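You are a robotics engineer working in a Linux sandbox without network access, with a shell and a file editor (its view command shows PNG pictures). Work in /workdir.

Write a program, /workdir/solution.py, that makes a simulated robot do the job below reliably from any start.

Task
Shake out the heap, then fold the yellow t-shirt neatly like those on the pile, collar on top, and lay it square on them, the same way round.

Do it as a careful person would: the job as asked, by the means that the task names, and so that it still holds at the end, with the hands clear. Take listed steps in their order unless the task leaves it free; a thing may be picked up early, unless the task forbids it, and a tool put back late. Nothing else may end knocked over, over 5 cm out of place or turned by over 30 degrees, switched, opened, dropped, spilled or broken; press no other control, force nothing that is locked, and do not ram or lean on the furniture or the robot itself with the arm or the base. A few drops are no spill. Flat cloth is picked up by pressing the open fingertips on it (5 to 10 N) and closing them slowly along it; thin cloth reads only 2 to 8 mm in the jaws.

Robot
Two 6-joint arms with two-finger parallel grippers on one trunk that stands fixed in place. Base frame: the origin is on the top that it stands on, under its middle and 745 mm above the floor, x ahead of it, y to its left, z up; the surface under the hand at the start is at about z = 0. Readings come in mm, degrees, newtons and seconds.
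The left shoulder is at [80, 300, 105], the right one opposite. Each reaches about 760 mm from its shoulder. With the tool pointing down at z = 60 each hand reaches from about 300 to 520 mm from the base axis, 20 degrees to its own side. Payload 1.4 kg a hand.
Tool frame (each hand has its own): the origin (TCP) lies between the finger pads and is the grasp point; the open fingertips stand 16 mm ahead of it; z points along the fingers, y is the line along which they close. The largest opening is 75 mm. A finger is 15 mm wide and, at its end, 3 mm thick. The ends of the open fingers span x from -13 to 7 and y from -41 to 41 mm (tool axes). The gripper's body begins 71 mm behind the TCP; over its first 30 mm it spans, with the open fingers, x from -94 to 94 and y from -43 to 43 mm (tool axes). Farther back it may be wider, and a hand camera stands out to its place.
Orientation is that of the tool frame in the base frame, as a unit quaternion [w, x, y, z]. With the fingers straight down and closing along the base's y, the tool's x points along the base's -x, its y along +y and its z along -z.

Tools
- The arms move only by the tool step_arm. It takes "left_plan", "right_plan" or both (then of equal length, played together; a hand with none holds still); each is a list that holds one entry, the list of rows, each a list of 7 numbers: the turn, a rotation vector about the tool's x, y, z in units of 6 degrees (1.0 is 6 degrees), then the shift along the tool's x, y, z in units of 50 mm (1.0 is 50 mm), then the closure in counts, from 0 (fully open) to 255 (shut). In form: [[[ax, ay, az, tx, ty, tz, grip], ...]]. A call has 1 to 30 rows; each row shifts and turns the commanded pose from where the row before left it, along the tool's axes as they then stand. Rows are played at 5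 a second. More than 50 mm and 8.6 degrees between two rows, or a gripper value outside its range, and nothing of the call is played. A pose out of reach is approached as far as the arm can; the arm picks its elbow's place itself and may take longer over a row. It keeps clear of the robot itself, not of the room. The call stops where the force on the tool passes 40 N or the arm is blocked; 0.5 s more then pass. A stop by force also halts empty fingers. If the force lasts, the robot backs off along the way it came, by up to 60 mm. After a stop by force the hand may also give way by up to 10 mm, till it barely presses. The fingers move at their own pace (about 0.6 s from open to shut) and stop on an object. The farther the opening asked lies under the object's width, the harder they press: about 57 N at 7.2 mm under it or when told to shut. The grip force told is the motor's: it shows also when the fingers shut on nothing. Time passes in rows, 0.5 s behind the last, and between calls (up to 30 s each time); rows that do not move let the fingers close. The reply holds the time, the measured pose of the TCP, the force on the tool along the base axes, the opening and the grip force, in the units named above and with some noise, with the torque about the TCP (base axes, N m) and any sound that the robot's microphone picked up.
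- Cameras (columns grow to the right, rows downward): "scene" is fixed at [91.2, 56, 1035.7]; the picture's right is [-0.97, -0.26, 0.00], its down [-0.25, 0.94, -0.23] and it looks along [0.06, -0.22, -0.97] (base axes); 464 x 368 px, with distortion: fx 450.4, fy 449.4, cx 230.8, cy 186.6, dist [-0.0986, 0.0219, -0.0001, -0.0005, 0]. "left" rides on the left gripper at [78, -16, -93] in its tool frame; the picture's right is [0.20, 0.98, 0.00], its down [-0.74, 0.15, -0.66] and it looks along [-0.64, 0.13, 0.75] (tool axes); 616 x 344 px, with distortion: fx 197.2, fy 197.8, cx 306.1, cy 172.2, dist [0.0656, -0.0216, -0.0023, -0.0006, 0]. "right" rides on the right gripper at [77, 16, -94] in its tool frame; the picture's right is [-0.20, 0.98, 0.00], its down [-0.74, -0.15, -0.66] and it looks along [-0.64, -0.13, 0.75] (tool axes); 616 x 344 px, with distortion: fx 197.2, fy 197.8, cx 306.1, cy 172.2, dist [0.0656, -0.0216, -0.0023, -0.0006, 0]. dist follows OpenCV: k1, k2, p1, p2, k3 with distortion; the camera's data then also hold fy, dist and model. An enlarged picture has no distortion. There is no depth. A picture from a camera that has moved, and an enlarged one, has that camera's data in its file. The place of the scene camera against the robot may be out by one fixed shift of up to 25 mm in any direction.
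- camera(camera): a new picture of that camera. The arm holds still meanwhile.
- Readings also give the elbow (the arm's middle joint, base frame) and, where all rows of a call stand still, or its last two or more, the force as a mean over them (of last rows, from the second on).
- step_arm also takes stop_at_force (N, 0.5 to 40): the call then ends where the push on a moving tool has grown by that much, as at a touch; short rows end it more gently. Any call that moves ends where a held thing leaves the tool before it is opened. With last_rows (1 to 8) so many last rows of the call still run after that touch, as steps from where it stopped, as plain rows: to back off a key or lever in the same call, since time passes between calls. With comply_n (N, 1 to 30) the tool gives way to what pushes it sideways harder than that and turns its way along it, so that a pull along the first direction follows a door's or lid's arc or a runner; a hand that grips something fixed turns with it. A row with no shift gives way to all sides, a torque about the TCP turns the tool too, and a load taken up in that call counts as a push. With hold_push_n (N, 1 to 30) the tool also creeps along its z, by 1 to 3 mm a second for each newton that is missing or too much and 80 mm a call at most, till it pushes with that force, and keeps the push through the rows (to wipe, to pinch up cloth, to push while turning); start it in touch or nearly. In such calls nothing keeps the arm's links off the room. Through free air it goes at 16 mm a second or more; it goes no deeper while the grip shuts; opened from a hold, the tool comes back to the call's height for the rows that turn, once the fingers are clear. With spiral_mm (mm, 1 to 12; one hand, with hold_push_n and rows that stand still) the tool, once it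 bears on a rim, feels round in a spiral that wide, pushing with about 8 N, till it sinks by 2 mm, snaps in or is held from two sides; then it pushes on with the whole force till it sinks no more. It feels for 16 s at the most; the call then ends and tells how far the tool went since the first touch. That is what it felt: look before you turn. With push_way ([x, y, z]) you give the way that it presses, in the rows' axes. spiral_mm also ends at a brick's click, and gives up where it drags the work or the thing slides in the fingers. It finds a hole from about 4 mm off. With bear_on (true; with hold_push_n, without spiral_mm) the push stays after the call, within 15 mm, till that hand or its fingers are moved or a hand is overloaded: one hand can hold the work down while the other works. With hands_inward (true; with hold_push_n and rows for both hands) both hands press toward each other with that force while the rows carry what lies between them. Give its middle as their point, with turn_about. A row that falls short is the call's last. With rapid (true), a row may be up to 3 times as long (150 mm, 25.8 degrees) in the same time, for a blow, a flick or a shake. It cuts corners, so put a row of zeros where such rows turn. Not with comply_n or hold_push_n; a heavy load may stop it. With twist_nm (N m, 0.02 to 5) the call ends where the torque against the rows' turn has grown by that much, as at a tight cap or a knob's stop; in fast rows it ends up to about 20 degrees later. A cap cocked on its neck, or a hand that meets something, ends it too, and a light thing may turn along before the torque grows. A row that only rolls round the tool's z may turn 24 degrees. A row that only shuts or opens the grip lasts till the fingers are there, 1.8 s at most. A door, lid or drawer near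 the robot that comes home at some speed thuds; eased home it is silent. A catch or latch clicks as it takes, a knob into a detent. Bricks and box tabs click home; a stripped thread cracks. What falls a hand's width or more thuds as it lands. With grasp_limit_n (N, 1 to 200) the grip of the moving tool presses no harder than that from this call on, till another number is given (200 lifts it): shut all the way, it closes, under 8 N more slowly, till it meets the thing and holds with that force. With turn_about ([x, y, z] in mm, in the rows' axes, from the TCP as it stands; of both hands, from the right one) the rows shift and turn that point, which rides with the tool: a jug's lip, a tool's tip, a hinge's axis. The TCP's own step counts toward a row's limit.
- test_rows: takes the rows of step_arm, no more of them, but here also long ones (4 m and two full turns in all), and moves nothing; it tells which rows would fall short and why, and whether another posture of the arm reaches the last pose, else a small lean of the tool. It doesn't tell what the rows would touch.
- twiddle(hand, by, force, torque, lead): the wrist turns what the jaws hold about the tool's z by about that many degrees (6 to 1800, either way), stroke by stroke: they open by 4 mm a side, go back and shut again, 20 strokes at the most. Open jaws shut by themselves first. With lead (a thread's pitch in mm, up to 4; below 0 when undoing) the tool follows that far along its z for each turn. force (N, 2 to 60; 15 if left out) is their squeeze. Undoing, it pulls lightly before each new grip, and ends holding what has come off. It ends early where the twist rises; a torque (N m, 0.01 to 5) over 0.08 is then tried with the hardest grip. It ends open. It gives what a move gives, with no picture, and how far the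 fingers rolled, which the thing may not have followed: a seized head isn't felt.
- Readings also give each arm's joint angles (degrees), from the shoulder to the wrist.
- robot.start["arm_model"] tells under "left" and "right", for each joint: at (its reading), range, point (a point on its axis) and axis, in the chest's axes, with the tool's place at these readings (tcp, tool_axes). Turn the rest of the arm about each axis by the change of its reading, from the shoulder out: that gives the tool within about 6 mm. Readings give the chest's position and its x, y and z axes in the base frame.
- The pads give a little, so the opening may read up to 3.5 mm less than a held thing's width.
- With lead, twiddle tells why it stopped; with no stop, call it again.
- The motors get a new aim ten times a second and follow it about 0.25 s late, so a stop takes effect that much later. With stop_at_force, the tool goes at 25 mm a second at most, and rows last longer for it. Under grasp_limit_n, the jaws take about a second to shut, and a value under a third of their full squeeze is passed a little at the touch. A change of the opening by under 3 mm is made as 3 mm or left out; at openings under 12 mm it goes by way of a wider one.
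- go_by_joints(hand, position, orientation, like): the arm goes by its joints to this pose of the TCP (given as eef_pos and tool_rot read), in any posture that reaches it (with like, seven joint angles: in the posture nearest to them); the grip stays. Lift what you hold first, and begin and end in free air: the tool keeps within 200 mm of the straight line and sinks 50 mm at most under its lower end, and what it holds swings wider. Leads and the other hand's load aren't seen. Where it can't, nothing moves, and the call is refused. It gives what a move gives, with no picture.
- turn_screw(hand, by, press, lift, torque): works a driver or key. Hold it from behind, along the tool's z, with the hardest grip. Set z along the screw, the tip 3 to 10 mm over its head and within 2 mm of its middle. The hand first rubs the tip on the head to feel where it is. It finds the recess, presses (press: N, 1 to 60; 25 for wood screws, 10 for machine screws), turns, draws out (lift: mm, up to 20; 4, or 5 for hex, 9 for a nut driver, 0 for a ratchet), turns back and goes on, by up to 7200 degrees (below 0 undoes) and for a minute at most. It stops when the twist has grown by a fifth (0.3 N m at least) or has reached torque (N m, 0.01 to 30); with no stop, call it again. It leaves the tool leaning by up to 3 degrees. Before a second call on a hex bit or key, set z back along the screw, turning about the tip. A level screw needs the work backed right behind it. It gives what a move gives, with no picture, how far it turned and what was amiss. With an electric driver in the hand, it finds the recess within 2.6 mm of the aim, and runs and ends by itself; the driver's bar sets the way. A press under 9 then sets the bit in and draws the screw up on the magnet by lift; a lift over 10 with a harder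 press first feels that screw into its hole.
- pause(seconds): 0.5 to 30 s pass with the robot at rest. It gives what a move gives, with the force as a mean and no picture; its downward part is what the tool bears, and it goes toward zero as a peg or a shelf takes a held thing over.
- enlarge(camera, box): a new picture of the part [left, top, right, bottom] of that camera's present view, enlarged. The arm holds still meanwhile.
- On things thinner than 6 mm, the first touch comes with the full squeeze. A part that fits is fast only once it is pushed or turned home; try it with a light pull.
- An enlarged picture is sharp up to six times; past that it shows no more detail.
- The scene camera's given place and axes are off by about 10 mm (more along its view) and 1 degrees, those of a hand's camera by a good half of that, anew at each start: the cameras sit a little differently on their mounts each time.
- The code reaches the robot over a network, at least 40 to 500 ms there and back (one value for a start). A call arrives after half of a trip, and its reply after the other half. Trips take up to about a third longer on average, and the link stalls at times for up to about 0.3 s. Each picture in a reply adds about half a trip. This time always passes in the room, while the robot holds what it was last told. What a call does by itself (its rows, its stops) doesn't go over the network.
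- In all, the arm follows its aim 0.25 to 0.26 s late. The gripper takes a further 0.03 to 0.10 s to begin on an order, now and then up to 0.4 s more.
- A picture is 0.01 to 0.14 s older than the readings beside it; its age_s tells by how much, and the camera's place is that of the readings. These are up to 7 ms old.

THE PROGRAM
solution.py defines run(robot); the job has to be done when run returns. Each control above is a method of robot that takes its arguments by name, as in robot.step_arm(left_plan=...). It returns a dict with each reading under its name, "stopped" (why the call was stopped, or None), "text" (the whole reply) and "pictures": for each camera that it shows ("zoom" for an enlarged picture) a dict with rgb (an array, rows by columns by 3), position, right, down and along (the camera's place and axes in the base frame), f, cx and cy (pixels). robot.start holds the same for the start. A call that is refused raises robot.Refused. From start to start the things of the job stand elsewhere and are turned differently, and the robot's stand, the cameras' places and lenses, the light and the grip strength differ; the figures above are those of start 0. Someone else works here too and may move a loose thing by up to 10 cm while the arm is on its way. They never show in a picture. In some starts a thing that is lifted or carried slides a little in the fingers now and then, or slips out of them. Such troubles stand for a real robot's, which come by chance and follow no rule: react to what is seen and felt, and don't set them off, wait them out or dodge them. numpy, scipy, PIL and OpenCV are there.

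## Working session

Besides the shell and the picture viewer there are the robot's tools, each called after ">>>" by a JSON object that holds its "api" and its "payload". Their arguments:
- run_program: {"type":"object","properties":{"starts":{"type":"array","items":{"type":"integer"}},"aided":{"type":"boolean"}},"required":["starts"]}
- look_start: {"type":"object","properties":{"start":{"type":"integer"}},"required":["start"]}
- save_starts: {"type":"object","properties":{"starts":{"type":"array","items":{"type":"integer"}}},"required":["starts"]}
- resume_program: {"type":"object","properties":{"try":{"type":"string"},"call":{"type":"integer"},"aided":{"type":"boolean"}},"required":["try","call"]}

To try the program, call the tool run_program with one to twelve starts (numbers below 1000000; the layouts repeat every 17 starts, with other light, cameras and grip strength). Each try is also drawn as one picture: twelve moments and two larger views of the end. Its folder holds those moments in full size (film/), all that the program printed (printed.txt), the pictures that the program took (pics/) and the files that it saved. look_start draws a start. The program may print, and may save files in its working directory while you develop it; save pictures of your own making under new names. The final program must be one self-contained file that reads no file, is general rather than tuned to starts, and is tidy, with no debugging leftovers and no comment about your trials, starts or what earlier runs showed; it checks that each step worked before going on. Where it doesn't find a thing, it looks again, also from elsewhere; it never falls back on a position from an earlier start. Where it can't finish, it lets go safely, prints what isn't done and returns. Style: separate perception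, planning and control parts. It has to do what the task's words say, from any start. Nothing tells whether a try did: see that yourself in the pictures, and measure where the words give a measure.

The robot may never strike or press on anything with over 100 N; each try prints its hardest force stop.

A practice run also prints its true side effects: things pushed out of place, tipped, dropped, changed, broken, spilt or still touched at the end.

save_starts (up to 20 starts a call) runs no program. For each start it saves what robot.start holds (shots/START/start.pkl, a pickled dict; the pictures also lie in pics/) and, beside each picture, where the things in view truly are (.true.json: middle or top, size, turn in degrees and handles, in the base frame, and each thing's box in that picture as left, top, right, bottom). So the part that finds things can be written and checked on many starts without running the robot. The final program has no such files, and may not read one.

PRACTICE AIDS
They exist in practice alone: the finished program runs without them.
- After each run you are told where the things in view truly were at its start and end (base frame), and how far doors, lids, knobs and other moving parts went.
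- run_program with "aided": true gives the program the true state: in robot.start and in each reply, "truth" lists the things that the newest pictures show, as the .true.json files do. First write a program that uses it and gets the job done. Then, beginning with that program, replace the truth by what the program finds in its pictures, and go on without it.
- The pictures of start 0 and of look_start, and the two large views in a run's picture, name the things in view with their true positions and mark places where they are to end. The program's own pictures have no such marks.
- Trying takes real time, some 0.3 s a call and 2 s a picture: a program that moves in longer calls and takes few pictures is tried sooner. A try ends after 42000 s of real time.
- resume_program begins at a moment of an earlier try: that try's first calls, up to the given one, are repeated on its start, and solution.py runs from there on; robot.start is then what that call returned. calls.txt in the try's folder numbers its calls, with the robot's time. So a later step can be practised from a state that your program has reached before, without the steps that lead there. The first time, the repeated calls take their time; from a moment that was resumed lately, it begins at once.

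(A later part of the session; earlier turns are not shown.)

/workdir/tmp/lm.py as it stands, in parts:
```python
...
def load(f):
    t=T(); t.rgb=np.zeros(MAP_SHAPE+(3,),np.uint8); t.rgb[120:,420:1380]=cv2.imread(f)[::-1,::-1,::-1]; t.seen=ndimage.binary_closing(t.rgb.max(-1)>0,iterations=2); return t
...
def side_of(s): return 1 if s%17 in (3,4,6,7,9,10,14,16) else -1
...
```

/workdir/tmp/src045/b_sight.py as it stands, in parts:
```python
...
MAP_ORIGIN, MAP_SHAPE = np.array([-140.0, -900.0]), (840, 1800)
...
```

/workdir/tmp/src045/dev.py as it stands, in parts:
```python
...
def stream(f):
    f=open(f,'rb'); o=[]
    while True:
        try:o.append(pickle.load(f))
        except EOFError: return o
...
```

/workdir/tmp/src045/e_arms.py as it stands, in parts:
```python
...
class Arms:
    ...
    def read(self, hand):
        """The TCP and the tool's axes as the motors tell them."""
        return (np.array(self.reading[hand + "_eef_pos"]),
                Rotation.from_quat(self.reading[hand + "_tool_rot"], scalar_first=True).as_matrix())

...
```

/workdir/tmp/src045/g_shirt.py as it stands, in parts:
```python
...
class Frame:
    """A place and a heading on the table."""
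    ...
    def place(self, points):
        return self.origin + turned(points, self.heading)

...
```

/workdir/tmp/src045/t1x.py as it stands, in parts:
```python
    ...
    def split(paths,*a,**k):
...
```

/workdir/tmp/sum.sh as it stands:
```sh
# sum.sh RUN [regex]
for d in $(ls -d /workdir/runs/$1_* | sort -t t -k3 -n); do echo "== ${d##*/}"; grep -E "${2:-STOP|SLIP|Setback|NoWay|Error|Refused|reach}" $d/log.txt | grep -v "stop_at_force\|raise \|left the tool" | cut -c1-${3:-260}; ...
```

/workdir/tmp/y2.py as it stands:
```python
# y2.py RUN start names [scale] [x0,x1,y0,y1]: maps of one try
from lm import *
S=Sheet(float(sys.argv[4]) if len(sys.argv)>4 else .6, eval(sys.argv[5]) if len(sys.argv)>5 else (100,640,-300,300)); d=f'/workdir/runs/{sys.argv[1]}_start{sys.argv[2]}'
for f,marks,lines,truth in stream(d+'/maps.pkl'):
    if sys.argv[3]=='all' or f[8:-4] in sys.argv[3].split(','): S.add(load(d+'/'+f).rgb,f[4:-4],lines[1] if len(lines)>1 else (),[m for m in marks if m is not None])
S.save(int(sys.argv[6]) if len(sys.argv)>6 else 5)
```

View /workdir/tmp/a.png

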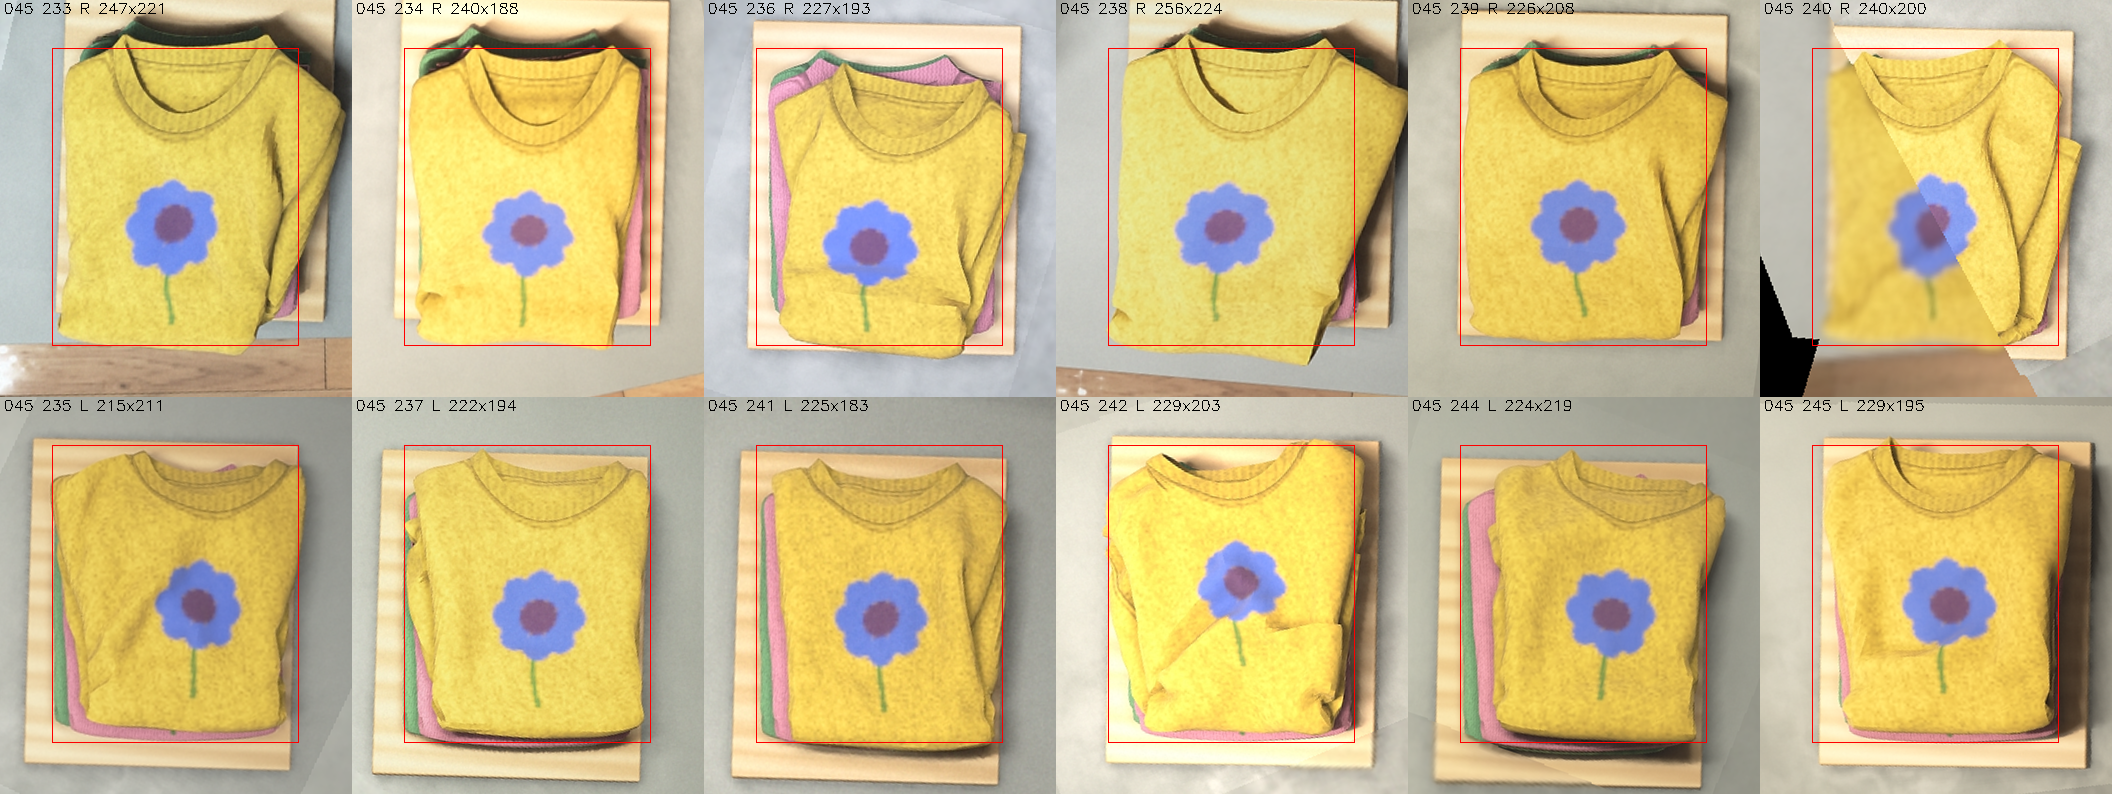

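```bash
cd /workdir/tmp; python q1.py 045 233,238,239,234,236,240 0.8
```

```text
(no output)
```

View /workdir/tmp/a.png

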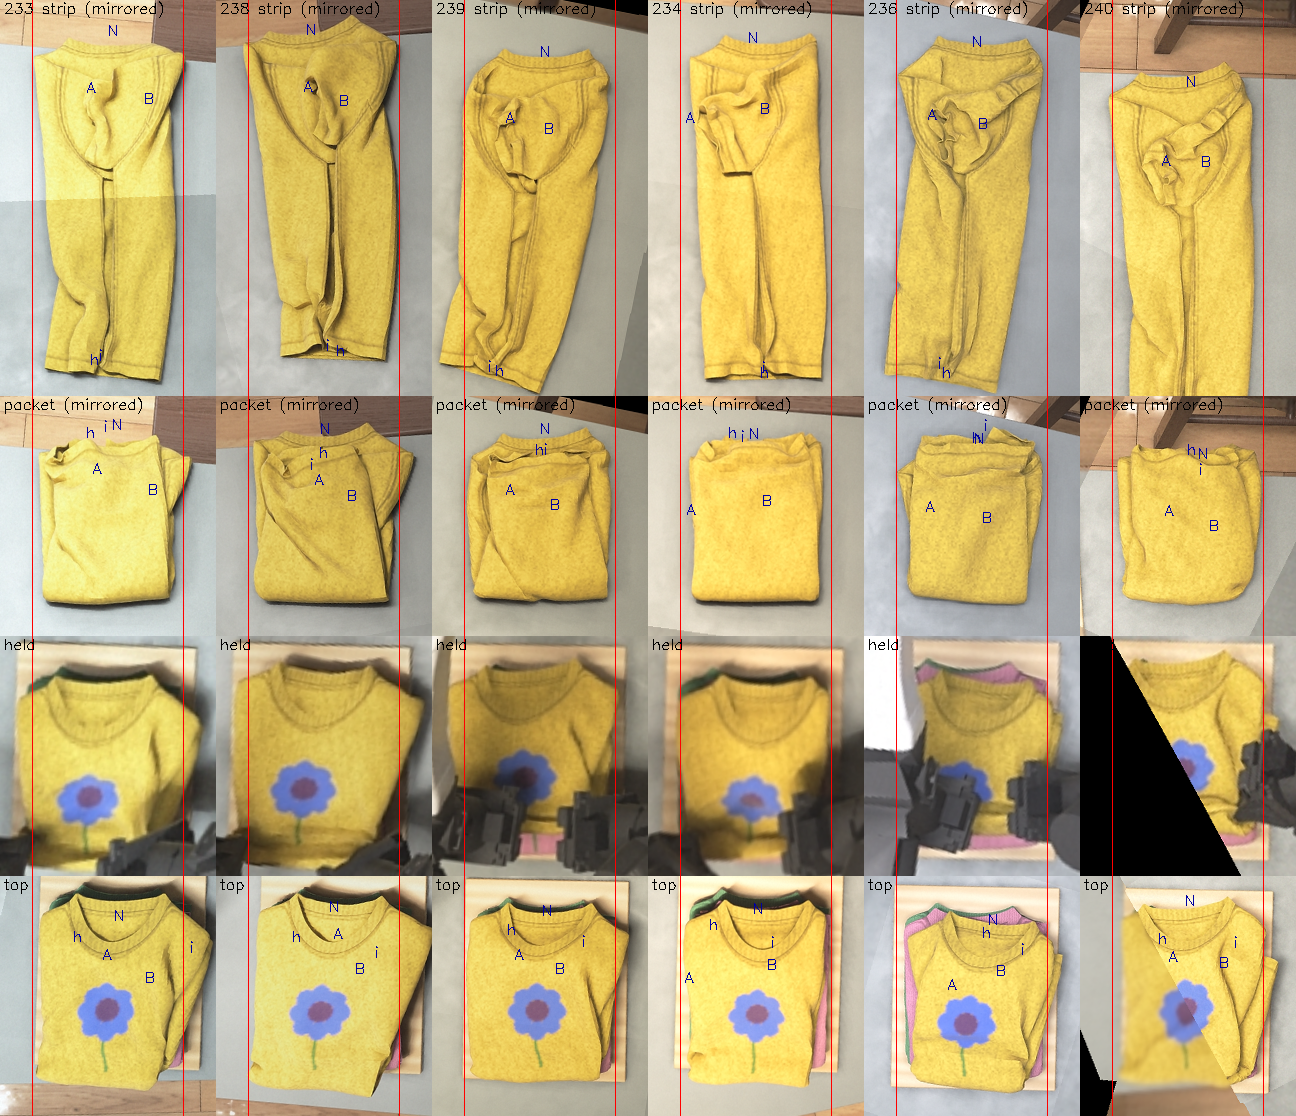

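```bash
cd /workdir/tmp; python q1.py 044 221,222,223,226,229,232 0.8; python p7.py 044 | head -6; python q1.py 044 221,222,223,226,229,232 0.8; cat q1.py
```

```text
044 221 R fold  11 collar   1 right  15 left  -3 size [241. 201.]
044 222 R fold  14 collar  16 right  20 left  -4 size [259. 206.]
044 223 R fold  16 collar -20 right   3 left  -4 size [225. 188.]
044 226 R fold  10 collar  -3 right  25 left   3 size [236. 217.]
044 229 R fold  -2 collar -17 right  -8 left   5 size [210. 186.]
044 232 R fold   2 collar  -2 right  23 left   2 size [229. 214.]
# q1.py RUN starts(s or s:k for the k-th top) : strip, packet (mirrored), held, top; collar up
from lm import *
sc=float(sys.argv[3]) if len(sys.argv)>3 else 1.1; rows=[]
def cut(d,f,F,mirror,label,pts=(),u0=170):
    t=load(d+'/'+f); U,W=np.meshgrid(np.arange(470,u0,-1/sc),np.arange(135,-135,-1/sc)*(-1 if mirror else 1),indexing='ij')
    P=(F.place(np.stack([U,W],-1))-MAP_ORIGIN).astype(np.float32); im=cv2.remap(t.rgb[...,::-1].copy(),P[...,1],P[...,0],cv2.INTER_CUBIC)
    px=lambda q:(int((135-q[1]*(-1 if mirror else 1))*sc),int((470-q[0])*sc))
    for v in (94.5,-94.5): cv2.line(im,px((470,v)),px((u0,v)),(0,0,255),1)
    for q,n in zip(pts,'hiABN'): cv2.putText(im,n,tuple(np.add(px(F.local(np.array(q[:2]))),(-4,4)).tolist()),0,.5,(160,0,0),1)
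    cv2.putText(im,label,(3,13),0,.5,(0,0,0),1); return im
def frame_of(line,shape):
    a,b=shape-shape.mean(0),line-line.mean(0); ang=np.degrees(np.arctan2((a[:,0]*b[:,1]-a[:,1]*b[:,0]).sum(),(a*b).sum())); return Frame(line.mean(0),ang,shape.mean(0))
for s in sys.argv[2].split(','):
    s,k=(s+':0').split(':')[:2]; run=sys.argv[1]
    if '/' in s: run,s=s.split('/')
    d=f'/workdir/runs/{run}_start{s}'; M=stream(d+'/maps.pkl'); M=M[:[i for i,m in enumerate(M) if m[0][8:-4]=='top'][int(k)]+1]; last=lambda *n:[m for m in M if m[0][8:-4] in n][-1]
    Y=lambda m:(lambda y:y['own_corners']+[y['neck']])([t for t in m[3] if 'yellow' in t['name']][0]) if m[3] else ()
    h,tp,st=last('half'),last('top'),last('side','tuck'); c=Cloth([load(d+'/'+h[0])])
    Fh=max((match(c,FOLDED,Frame(c.centre,a,FOLDED_MIDDLE),20,20) for a in (0,-90)),key=lambda r:r[1]*(abs(wrap(r[0].heading+(90 if side_of(int(s))>0 else 0)))<30))[0]; Fp=frame_of(tp[2][1],PILED)
    rows.append(np.vstack([cut(d,st[0],Fh,True,s+' strip (mirrored)',Y(st),-25),cut(d,h[0],Fh,True,'packet (mirrored)',Y(h)),cut(d,last('p5')[0],Fp,False,'held'),cut(d,tp[0],Fp,False,'top',Y(tp))]))
cv2.imwrite('a.png',np.hstack(rows))
```

View /workdir/tmp/a.png

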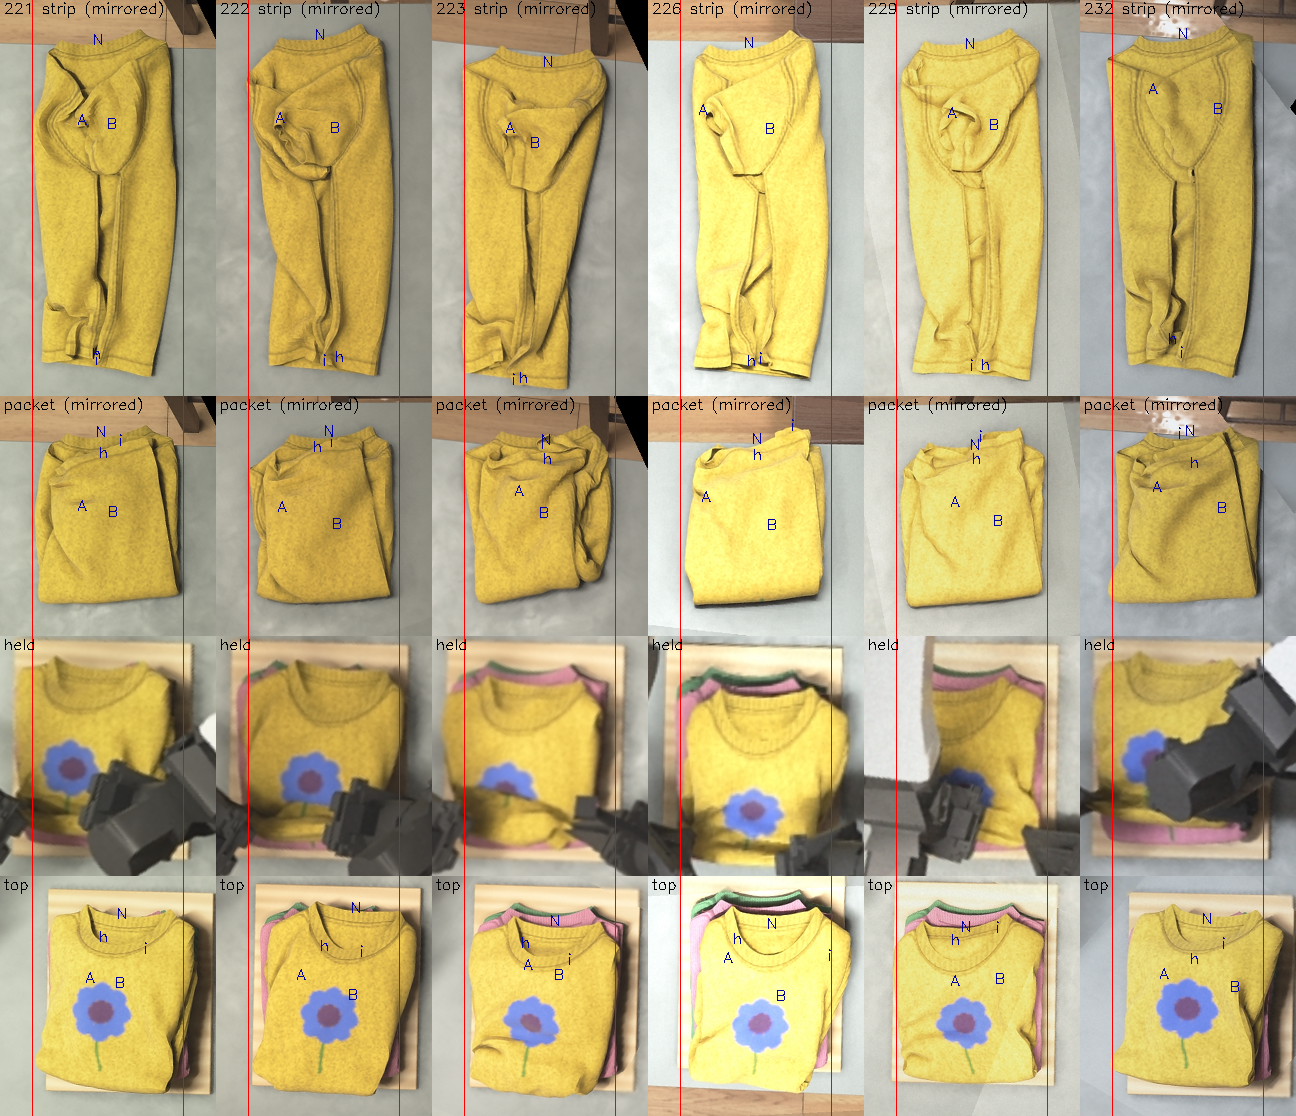

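```bash
cd /workdir/tmp; python p7.py 044 042 | grep ' L '; for s in 233 234 236 238 239 240; do grep -h "located" ../runs/045_start$s/log.txt | tail -5 | cut -c1-90 | sed "s/^/$s /"; done; python q1.py 045 235,237,241,242,244,245 0.8
```

```text
044 224 L fold   3 collar  -7 right  -5 left  12 size [226. 196.]
044 225 L fold   1 collar  -9 right   0 left  21 size [220. 211.]
044 227 L fold   3 collar  -4 right  -8 left  16 size [228. 197.]
044 228 L fold   5 collar  -6 right  -5 left  22 size [228. 206.]
044 230 L fold   4 collar -13 right -17 left  -0 size [220. 172.]
044 231 L fold  -0 collar  -5 right  12 left   8 size [224. 209.]
233 # located hem [142.5   0.3] -5.7 0.81 142587.0
233 # located hem [142.1  -0.9] -5.5 0.81 142574.0
233 # located side [139.3  -0.5] -5.9 0.69 101880.0
233 # located side [128.    0.2] -5.4 0.9 65590.0
233 # located half [135.8  -4.5] -4.7 0.75 32783.0
234 # located hem [145.5  -0.2] -3.9 0.95 146683.0
234 # located hem [145.7  -2.2] -3.0 0.95 145495.0
234 # located side [143.7   5.4] -4.8 0.92 104523.0
234 # located side [133.3   1.7] -3.5 0.95 66164.0
234 # located half [137.8 -10.1] -1.9 0.91 33199.0
236 # located hem [155.3  -1. ] -5.5 0.75 141778.0
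236 # located hem [152.5  -1.5] -5.3 0.77 142094.0
236 # located side [149.   -0.7] -6.8 0.94 100849.0
236 # located side [143.7   1.2] -6.1 0.85 65154.0
236 # located half [157.7  27. ] -10.7 0.83 32959.0
238 # located hem [154.8  -5.3] -1.2 0.8 144996.0
238 # located side [153.   -5.3] -1.3 0.75 100012.0
238 # located side [143.5  -7.2] -0.5 0.86 65965.0
238 # located half [130.3  -9.5] 0.2 0.75 64171.0
238 # located half [131.5 -32.1] 4.2 0.92 37451.0
239 # located hem [142.4  -2.5] -4.5 0.99 145251.0
239 # located hem [140.2  -3.9] -4.0 0.98 144247.0
239 # located side [138.7  -8.1] -3.5 0.92 102701.0
239 # located side [126.8  -8.7] -2.5 0.82 65841.0
239 # located half [150.5  41.9] -11.2 0.94 35536.0
240 # located side [146.4   3.9] -5.8 1.0 104519.0
240 # located side [138.    2.7] -4.5 1.0 68535.0
240 # located half [160.4   7.9] -5.8 0.96 35199.0
240 # located half [169.3 -17.7] -1.0 0.76 33698.0
240 # located half [185.8  -6.4] -2.5 0.71 32370.0
```

View /workdir/tmp/a.png

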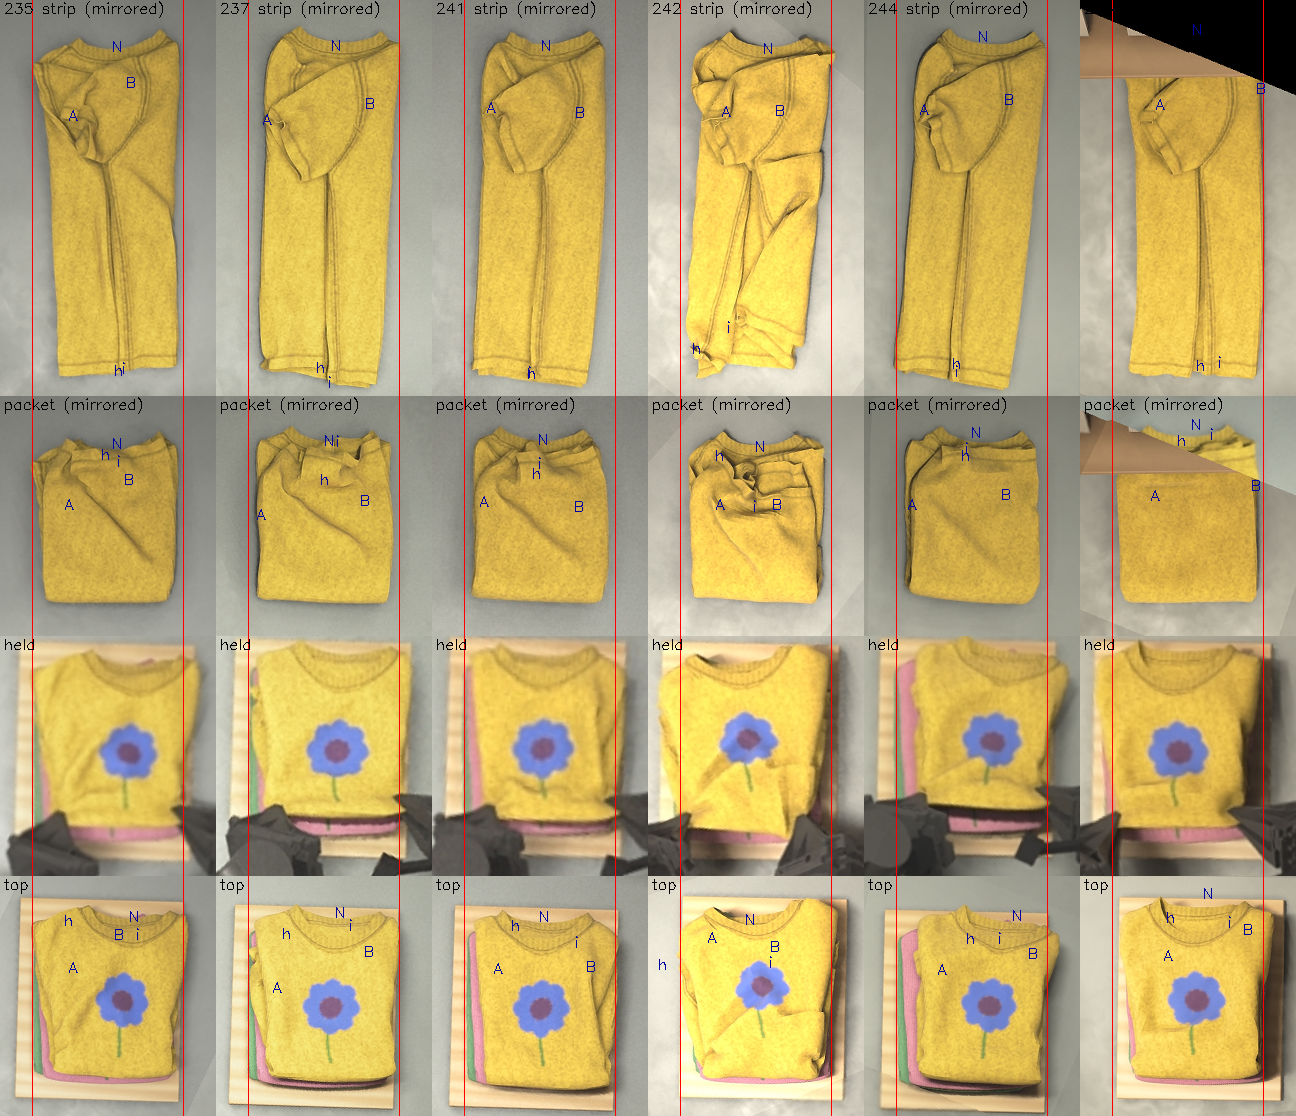

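```bash
cd /workdir/tmp; python z1.py 042 044 | cut -c1-150; cat z1.py | head -40; bash sum.sh 045 'Missed|Slipped|Setback|Bumped|NoWay|one by' 150 | head -60
```

```text
042 204 R packet  -11.7 pile  180.4 handsturn   12.1 span 128>151 | aim-pile   0.1 | fit-pile  13.8 edge   8.6 neck v   32 flower v   23 mid v   16 u 
042 205 R packet   -1.6 pile  184.5 handsturn    6.2 span 128>151 | aim-pile   0.0 | fit-pile   5.8 edge   3.2 neck v   12 flower v    4 mid v    2 u 
042 209 R packet    6.2 pile  178.9 handsturn   -7.3 span 128>151 | aim-pile   0.0 | fit-pile   5.2 edge   4.2 neck v   31 flower v   14 mid v    9 u 
042 212 R packet   -2.2 pile  190.7 handsturn   12.8 span 128>151 | aim-pile  -0.0 | fit-pile   7.6 edge   8.3 neck v   23 flower v   12 mid v   13 u 
042 207 L packet  -91.6 pile   16.3 handsturn  -72.1 span 128>151 | aim-pile  -0.0 | fit-pile  -8.4 edge  -7.8 neck v   -6 flower v   -1 mid v   -5 u 
042 208 L packet  -92.8 pile   16.8 handsturn  -70.4 span 128>151 | aim-pile   0.0 | fit-pile  -7.5 edge -10.6 neck v   -1 flower v    6 mid v    6 u 
042 210 L packet  -89.2 pile   23.2 handsturn  -67.5 span 128>151 | aim-pile   0.1 | fit-pile  -9.7 edge -10.5 neck v  -19 flower v   10 mid v   -0 u 
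042 211 L packet  -88.7 pile   19.8 handsturn  -71.5 span 128>151 | aim-pile   0.0 | fit-pile  -2.8 edge   3.5 neck v  -20 flower v   -6 mid v   11 u 
042 213 L packet  -88.4 pile    8.4 handsturn  -83.2 span 128>151 | aim-pile  -0.0 | fit-pile   0.8 edge -11.3 neck v  -42 flower v  -19 mid v  -13 u 
042 218 L packet  -91.1 pile   17.1 handsturn  -71.8 span 128>151 | aim-pile   0.0 | fit-pile  -6.5 edge  -8.7 neck v  -30 flower v   -7 mid v   -4 u 
# z1.py RUNS: headings of packet, pile, hands and result
from lm import *
import re
def frame_of(line,shape):
    a,b=shape-shape.mean(0),line-line.mean(0); ang=np.degrees(np.arctan2((a[:,0]*b[:,1]-a[:,1]*b[:,0]).sum(),(a*b).sum())); return Frame(line.mean(0),ang,shape.mean(0))
def arrs(l): return {h:np.array(a.replace(',',' ').split(),float) for h,a in re.findall(r"'(left|right)': array\(\[([^\]]*)\]",l)}
for g in (-1,1):
 for run in sys.argv[1].split(','):
  for d in sorted(glob.glob(f'/workdir/runs/{run}_start*')):
    s=int(d.split('start')[-1])
    if side_of(s)!=g: continue
    try: M=stream(d+'/maps.pkl')
    except FileNotFoundError: continue
    Tp=[m for m in M if m[0][8:-4]=='top']
    if not Tp: continue
    f,_,lines,truth=Tp[0]; F=frame_of(lines[1],PILED)
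    L=open(d+'/log.txt').read(); L=L[:L.index('# margins')]
    pk=[l for l in L.split('\n') if l.startswith('# located half')][-1]; hd=float(pk.split(']')[1].split()[0])
    tk=L[L.rindex('# take'):]; tk=tk[:tk.index('# mid')].replace('\n',' '); a,b=tk.split('} {')[:2]; A,B=arrs(a),arrs(b)
    h0=bearing(tips_of(A['left'])[:2]-tips_of(A['right'])[:2])-90 if False else 0
    from c_reach import tips_of
    va,vb=(tips_of(X['left'])-tips_of(X['right']) for X in (A,B))
    y=[t for t in truth if 'yellow' in t['name']][0]; N=F.local(np.array(y['neck'][:2]))
    t=load(d+'/'+f); c=Cloth([t]); fr,fit=match(c,PILED,F,30,20); o=F.local(c.outline)
    # fold edge slope
    e=np.array([F.local(c.edge(F.place([209,v]),F.way([-1,0]),4.0,40.)) for v in range(-55,56,10)]); sl=-np.degrees(np.arctan(np.polyfit(e[:,1],e[:,0],1)[0]))
    fl=F.local(c.flower) if c.flower is not None else [0,0]
    gaps=re.findall(r'# pinched (\w+) \w+ \d+ lag \S+ gap (\S+)',L[L.rindex('# take'):])
    print(run,s,'LR'[g<0],'packet %6.1f pile %6.1f handsturn %6.1f span %.0f>%.0f | aim-pile %5.1f | fit-pile %5.1f edge %5.1f neck v %4.0f flower v %4.0f mid v %4.0f u %4.0f'%(hd,F.heading%360 if g<0 else F.heading,wrap(bearing(vb[:2])-bearing(va[:2])),np.linalg.norm(va),np.linalg.norm(vb),wrap(hd+180+bearing(vb[:2])-bearing(va[:2])-F.heading),wrap(fr.heading-F.heading),sl,N[1],fl[1],F.local(c.centre)[1],F.local(c.centre)[0]),'cants',[(h[0],A[h][3:].round().astype(int).tolist(),B[h][3:].round().astype(int).tolist()) for h in ('left','right')] if len(sys.argv)>2 else '',[(h[0],x) for h,x in gaps])
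== 045_start233
== 045_start234
== 045_start235
== 045_start236
== 045_start237
== 045_start238
# Missed the fingers did not catch the cloth
== 045_start239
== 045_start240
# Missed the fingers did not catch the cloth
# Missed the fingers did not catch the cloth
== 045_start241
== 045_start242
== 045_start244
== 045_start245
```

```bash
cd /workdir/tmp; python y2.py 045 242 all 0.42; grep -E "located|Missed|Slipped|span|pinched" ../runs/045_start242/log.txt | cut -c1-150 | tail -50
```

```text
# pinched left Grip 42 lag -5.3 gap 2.1 [ 6.3 -2.3  5.1]
# pinched right Grip 42 lag -3.6 gap 2.1 [-8.9  7.1 13.7]
# span 348.33414911790726
# located cuff [507.5   7. ] 171.9 0.39 111296.0
# pinched left Grip 42 lag -6.2 gap 2.8 [ 2.8 -5.9  1.9]
# pinched right Grip 42 lag -2.1 gap 2.4 [ 8.9 11.3  7.3]
# span 470.29171724462816
# located cuff [500.6  40.5] -178.4 0.79 101961.0
# located cuff [504.   50.3] -175.9 0.88 104342.0
# pinched left Scoop 37 lag 3.3 gap 3.1 [ 3.3  0.4 -3.1]
# pinched right Scoop 37 lag 3.8 gap 2.1 [ 4.1  2.5 -0.2]
# span 280.54008945071337
# located hem [147.3  -6.8] 8.9 0.92 145155.0
# located hem [143.  -10.7] 9.0 0.9 141226.0
# pinched left Scoop 32 lag 4.3 gap 1.8 [-2.9 -5.2  1.7]
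# pinched right Grip 42 lag 2.0 gap 2.8 [11.4 11.1 -1. ]
# span 388.5539387431969
# located sidehang [318.3 188.6] -93.6 0.86 95028.0
# pinched left Scoop 41 lag -4.5 gap 3.1 [ 4.5 -0.8 -0.8]
# pinched right Scoop 41 lag -2.6 gap 5.6 [4.  5.9 0.6]
# span 374.8292049377492
# located rehang [313.7 182.7] -93.1 0.74 93485.0
# pinched left Scoop 41 lag -4.0 gap 3.1 [ 4.  -0.1 -1.1]
# pinched right Scoop 41 lag -1.2 gap 2.4 [1.5 4.4 0.5]
# pinched right Scoop 41 lag -3.0 gap 4.5 [8.4 4.8 0.9]
# span 378.7419694040807
# located rehang [324.3 183. ] -92.7 0.72 91588.0
# pinched left Scoop 41 lag -0.6 gap 5.9 [ 0.6  1.2 -2.3]
# pinched right Scoop 41 lag -1.3 gap 3.5 [ 2.2  4.7 -0.7]
# span 374.87067571949376
# located rehang [306.4 188.9] -90.4 0.87 99145.0
# pinched right Scoop 38 lag 12.3 gap 2.8 [14.8  5.7 -4.4]
# pinched left Scoop 38 lag 2.4 gap 3.1 [ 2.5 -0.5 -5. ]
# located side [301.6 192. ] -90.0 0.83 63753.0
# pinched left SlantScoop 47 lag 2.4 gap 3.1 [ 0.9  2.8 -2.8]
# pinched right SlantScoop 53 lag 2.8 gap 4.5 [-4.9 -2.   3.9]
# located half [317.6 187.4] -93.7 0.84 33275.0
# pinched left Scoop 48 lag 25.8 gap 3.8 [-4.6 25.5  0.3]
# pinched right Scoop 48 lag -1.4 gap 6.6 [-5.6  1.6 -0.9]
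# pinched left Scoop 48 lag -4.8 gap 4.5 [ 8.2 -9.7  3.5]
```

View /workdir/tmp/a.png

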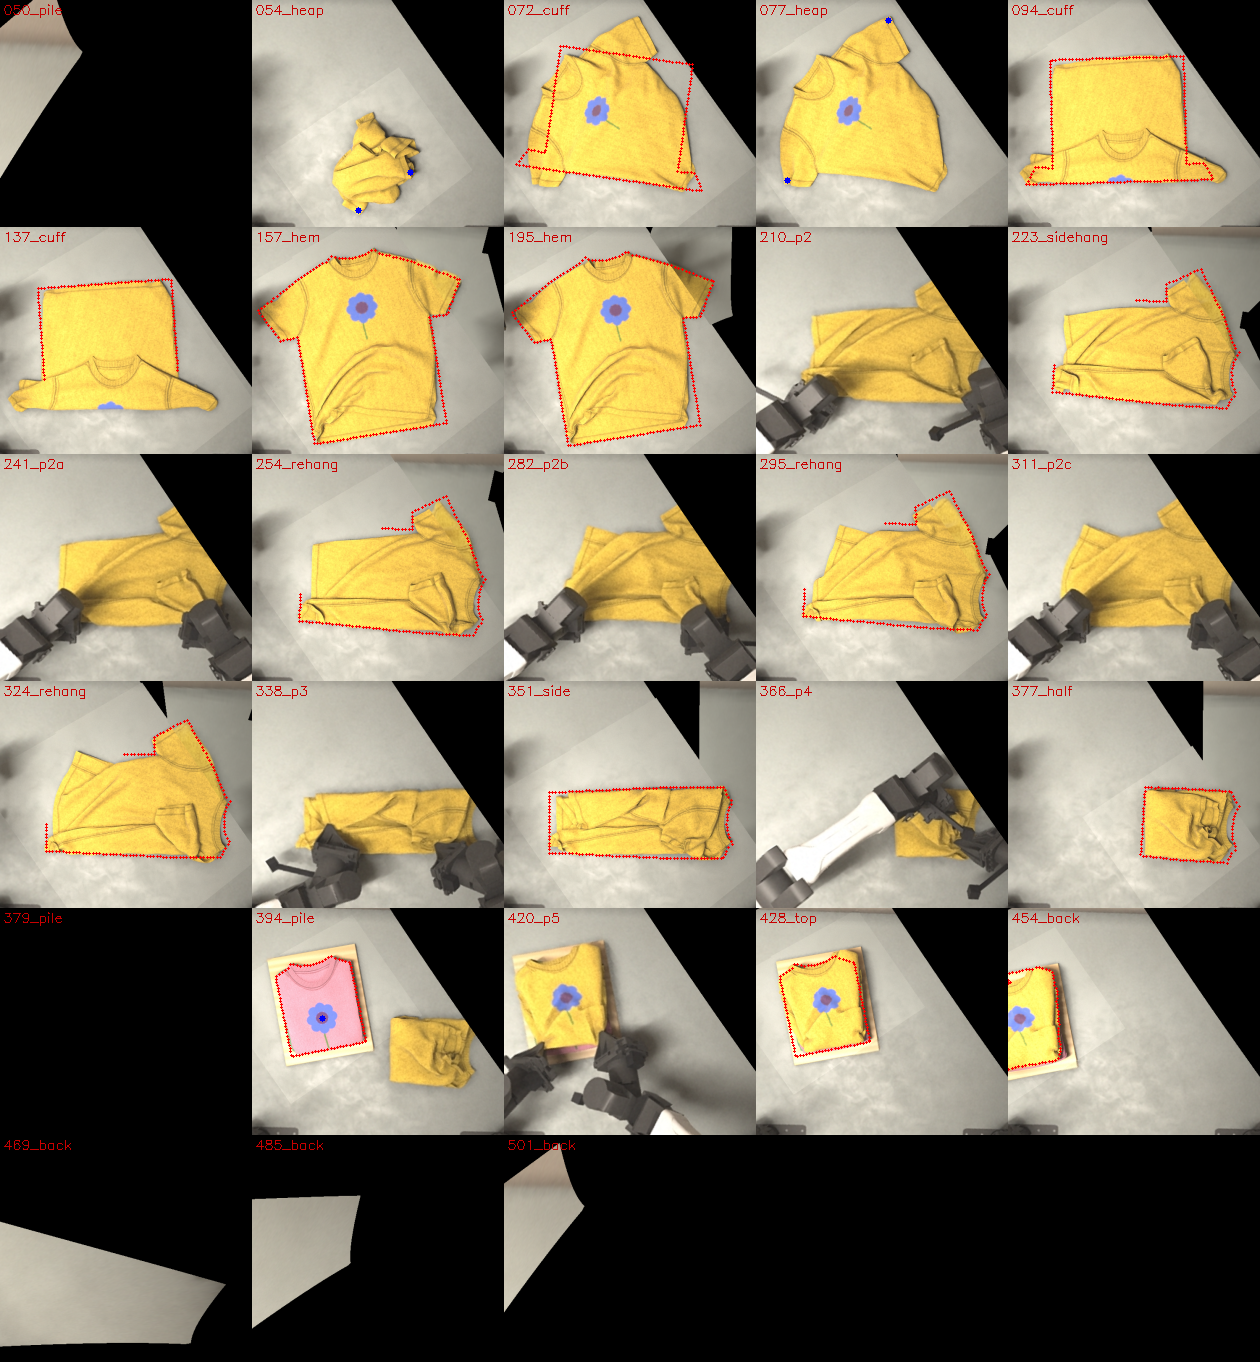

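```bash
cd /workdir/tmp; cat z3.py; python z3.py 042,044,045 L hem 0.5; for d in ../runs/04[245]_start*; do s=${d##*start}; echo -n "$(basename $d) "; awk '/# take/{g=""} /# pinched/{g=g" "substr($3,1,1)$9} /# span/{sp=$3} /located hem/{if(sp){printf "[%s span %d fit %s] ", g, sp, $(NF-1); sp=0}}' $d/log.txt; echo; done
```

```text
# z3.py RUNS side name [scale]: last map of that name in each try, in its fitted frame
from lm import *
sc=float(sys.argv[4]) if len(sys.argv)>4 else .55; ims=[]
for run in sys.argv[1].split(','):
  for d in sorted(glob.glob(f'/workdir/runs/{run}_start*')):
    s=int(d.split('start')[-1])
    if sys.argv[2]!='LR'[side_of(s)<0]: continue
    L=[l for l in open(d+'/log.txt').read().split('\n') if l.startswith('# located')]
    M=[m for m in stream(d+'/maps.pkl') if m[0][8:-4] in('cuff','hem','flank','side','tuck','half','sidehang','rehang','over')]
    P=[(l,m) for l,m in zip(L,M) if m[0][8:-4] in sys.argv[3].split(',')]
    if not P: continue
    l,m=P[0 if sys.argv[3]=='side' else -1]; F=Frame(np.array(l[l.index('[')+1:l.index(']')].split(),float),float(l.split(']')[1].split()[0])); t=load(d+'/'+m[0])
    U,W=np.meshgrid(np.arange(460,-30,-1/sc),np.arange(270,-270,-1/sc),indexing='ij')
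    Q=(F.place(np.stack([U,W],-1))-MAP_ORIGIN).astype(np.float32); im=cv2.remap(t.rgb[...,::-1].copy(),Q[...,1],Q[...,0],cv2.INTER_LINEAR)
    for q in F.local(m[2][1]): cv2.circle(im,(int((270-q[1])*sc),int((460-q[0])*sc)),1,(0,0,255),-1)
    cv2.putText(im,f'{run} {s} n{len(P)} '+l.split(']')[1].split()[1],(3,13),0,.5,(255,0,0),1); ims.append(im)
n=6
while len(ims)%n: ims.append(ims[0]*0)
cv2.imwrite('a.png',np.vstack([np.hstack(ims[i:i+n]) for i in range(0,len(ims),n)]))
042_start204 [ l2.3 r2.6 span 314 fit 0.96] 
042_start205 [ l2.4 r3.0 span 311 fit 1.0] 
042_start206 
042_start207 [ l3.5 r2.0 span 308 fit 0.86] 
042_start208 [ l3.2 r2.0 span 310 fit 0.9] 
042_start209 [ l2.6 r2.6 span 314 fit 0.82] 
042_start210 [ l3.1 r1.6 r3.4 span 309 fit 0.99] 
042_start211 [ l2.9 r2.1 span 309 fit 0.92] 
042_start212 [ l2.1 r2.9 span 306 fit 0.76] 
042_start213 [ l4.2 r2.0 span 307 fit 0.87] 
042_start216 [ l2.2 r2.7 span 318 fit 0.91] 
042_start218 [ l3.0 r2.2 span 314 fit 0.89] 
044_start221 [ l2.6 r2.3 span 312 fit 0.87] 
044_start222 [ l2.4 r2.4 span 312 fit 0.85] 
044_start223 [ l2.4 r2.2 span 314 fit 0.9] 
044_start224 [ l4.8 r2.6 span 306 fit 0.96] 
044_start225 [ l3.4 r1.9 span 309 fit 0.96] 
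044_start226 [ l2.2 r2.4 span 312 fit 0.95] 
044_start227 [ l2.7 r1.9 span 312 fit 1.0] 
044_start228 [ l3.1 r1.9 span 308 fit 0.92] 
044_start229 [ l4.0 r2.2 span 309 fit 0.89] 
044_start230 [ l4.0 r2.2 span 307 fit 0.81] 
044_start231 [ l4.7 r2.0 span 309 fit 0.92] 
044_start232 [ l1.7 r4.4 span 313 fit 0.84] 
045_start233 [ l2.4 r2.4 span 316 fit 0.81] 
045_start234 [ l2.3 r2.3 span 312 fit 0.95] 
045_start235 [ l2.4 r3.1 span 302 fit 0.92] 
045_start236 [ l2.2 r2.4 span 311 fit 0.75] 
045_start237 [ l3.1 r0.0 r3.4 span 305 fit 0.86] 
045_start238 [ l2.6 r2.0 span 313 fit 0.81] 
045_start239 [ l2.5 r2.5 span 311 fit 0.99] 
045_start240 [ l3.6 r2.2 span 312 fit 0.98] 
045_start241 [ l3.2 r3.3 span 308 fit 0.83] 
045_start242 [ l3.1 r2.1 span 280 fit 0.92] 
045_start244 [ l3.3 r3.0 span 310 fit 0.95] 
045_start245 [ l3.2 r2.5 span 304 fit 0.93] 
```

View /workdir/tmp/a.png

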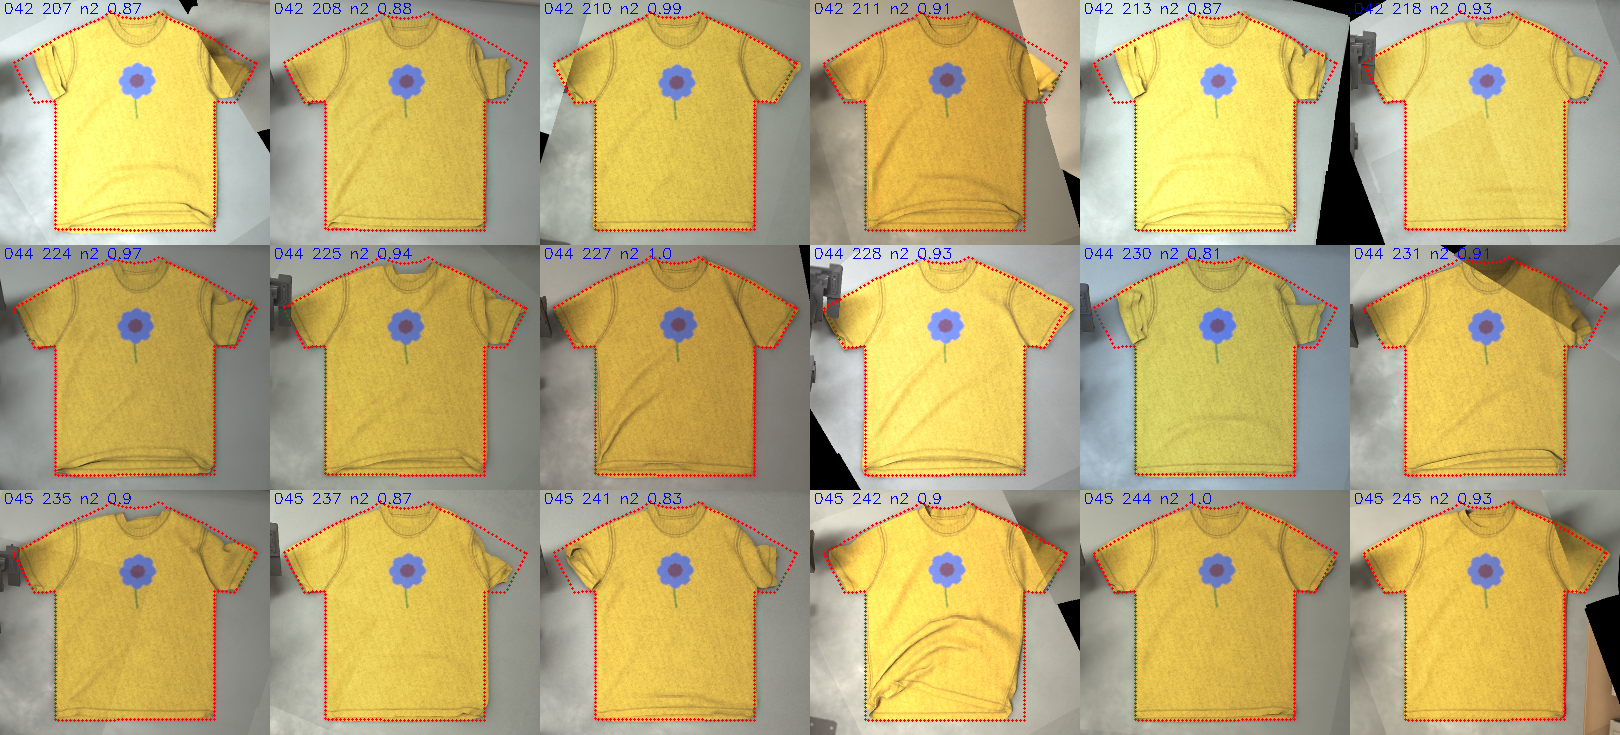

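```bash
cd /workdir/tmp; cat > z6.py <<'EOF'
# z6.py RUNS: wrinkle score after the last hem hang
from lm import *
rows=[]
for run in sys.argv[1].split(','):
  for d in sorted(glob.glob(f'/workdir/runs/{run}_start*')):
    s=int(d.split('start')[-1])
    try: L=[l for l in open(d+'/log.txt').read().split('\n') if l.startswith('# located')]; M=[m for m in stream(d+'/maps.pkl') if m[0][8:-4] in('cuff','hem','flank','side','tuck','half','sidehang','rehang','over')]
    except FileNotFoundError: continue
    P=[(l,m) for l,m in zip(L,M) if m[0][8:-4]=='hem']
    for k,(l,m) in enumerate(P):
      F=Frame(np.array(l[l.index('[')+1:l.index(']')].split(),float),float(l.split(']')[1].split()[0])); t=load(d+'/'+m[0])
      U,W=np.meshgrid(np.arange(10,200,1.),np.arange(-145,146,1.),indexing='ij')
      Q=(F.place(np.stack([U,W],-1))-MAP_ORIGIN).astype(np.float32); g=np.log(cv2.remap(t.rgb[...,1].astype(np.float32),Q[...,1],Q[...,0],cv2.INTER_LINEAR)+1)
      dog=cv2.GaussianBlur(g,(0,0),2.0)-cv2.GaussianBlur(g,(0,0),8.0)
      lo=dog[35:-10,10:-10]
      rows.append((run,s,'LR'[side_of(s)<0],k,l.split(']')[1].split()[1],100*lo.std(),100*(abs(lo)>0.03).mean(),100*(lo<-0.025).mean()))
for r in sorted(rows,key=lambda r:-r[-1]): print('%s %d %s k%d fit %s std %.2f share %.1f dark %.1f'%r)
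EOF
python z6.py 040,042,044,045 | head -40
```

```text
045 242 L k0 fit 0.92 std 5.32 share 37.8 dark 19.0
045 242 L k1 fit 0.9 std 5.34 share 38.5 dark 19.0
040 203 L k0 fit 0.85 std 4.23 share 26.7 dark 13.4
040 203 L k1 fit 0.84 std 4.25 share 26.9 dark 13.3
042 211 L k0 fit 0.92 std 2.67 share 19.6 dark 12.0
042 211 L k1 fit 0.91 std 2.68 share 19.6 dark 12.0
042 212 R k0 fit 0.76 std 3.50 share 18.0 dark 9.9
042 212 R k1 fit 0.78 std 3.49 share 17.7 dark 9.9
040 191 L k1 fit 0.96 std 2.18 share 13.6 dark 9.8
040 191 L k0 fit 0.98 std 2.01 share 12.2 dark 9.7
040 194 L k1 fit 0.95 std 2.09 share 11.0 dark 9.6
040 194 L k0 fit 0.95 std 2.08 share 10.9 dark 9.4
042 216 R k1 fit 0.9 std 2.31 share 13.2 dark 8.8
040 187 R k1 fit 0.79 std 2.57 share 14.2 dark 8.8
040 187 R k0 fit 0.78 std 2.56 share 14.1 dark 8.7
042 216 R k0 fit 0.91 std 2.40 share 13.5 dark 8.7
044 228 L k1 fit 0.93 std 1.87 share 9.9 dark 8.6
044 228 L k0 fit 0.92 std 1.85 share 9.6 dark 8.5
042 205 R k0 fit 1.0 std 2.05 share 11.0 dark 8.5
042 205 R k1 fit 1.0 std 2.05 share 11.1 dark 8.5
044 227 L k1 fit 1.0 std 2.87 share 12.9 dark 8.3
044 227 L k0 fit 1.0 std 2.86 share 13.0 dark 8.3
040 193 L k1 fit 0.99 std 1.79 share 8.8 dark 8.1
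040 199 R k0 fit 0.7 std 1.87 share 9.3 dark 8.0
040 193 L k0 fit 0.99 std 1.79 share 8.6 dark 7.9
040 199 R k1 fit 0.69 std 1.86 share 9.2 dark 7.9
042 204 R k0 fit 0.96 std 2.51 share 13.2 dark 7.8
042 204 R k1 fit 0.97 std 2.52 share 13.3 dark 7.8
044 231 L k1 fit 0.91 std 2.30 share 10.0 dark 7.7
044 231 L k0 fit 0.92 std 2.25 share 9.9 dark 7.4
044 221 R k0 fit 0.87 std 2.28 share 10.0 dark 7.0
044 221 R k1 fit 0.86 std 2.28 share 10.1 dark 7.0
044 225 L k1 fit 0.94 std 1.66 share 6.9 dark 6.7
040 190 L k1 fit 0.98 std 2.58 share 9.9 dark 6.7
044 225 L k0 fit 0.96 std 1.65 share 6.7 dark 6.6
040 190 L k0 fit 0.98 std 2.58 share 10.0 dark 6.6
044 222 R k1 fit 0.85 std 2.77 share 11.3 dark 6.6
044 222 R k0 fit 0.85 std 2.77 share 11.2 dark 6.5
045 235 L k0 fit 0.92 std 1.62 share 6.2 dark 6.4
044 229 R k0 fit 0.89 std 2.30 share 10.1 dark 6.4
```

```bash
cd /workdir/tmp; python z6.py 038,040,042,044,045 | sort -k8 -n -r | grep k0 | head -14; python z3.py 042,044,045 R hem 0.5
```

```text
045 242 L k0 fit 0.92 std 5.32 share 37.8 dark 19.0
040 203 L k0 fit 0.85 std 4.23 share 26.7 dark 13.4
042 212 R k0 fit 0.76 std 3.50 share 18.0 dark 9.9
045 239 R k0 fit 0.99 std 2.90 share 11.2 dark 6.4
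044 227 L k0 fit 1.0 std 2.86 share 13.0 dark 8.3
044 222 R k0 fit 0.85 std 2.77 share 11.2 dark 6.5
042 211 L k0 fit 0.92 std 2.67 share 19.6 dark 12.0
040 190 L k0 fit 0.98 std 2.58 share 10.0 dark 6.6
040 187 R k0 fit 0.78 std 2.56 share 14.1 dark 8.7
045 236 R k0 fit 0.75 std 2.55 share 9.9 dark 6.1
042 204 R k0 fit 0.96 std 2.51 share 13.2 dark 7.8
042 216 R k0 fit 0.91 std 2.40 share 13.5 dark 8.7
045 240 R k0 fit 0.98 std 2.39 share 8.9 dark 5.2
044 229 R k0 fit 0.89 std 2.30 share 10.1 dark 6.4
```

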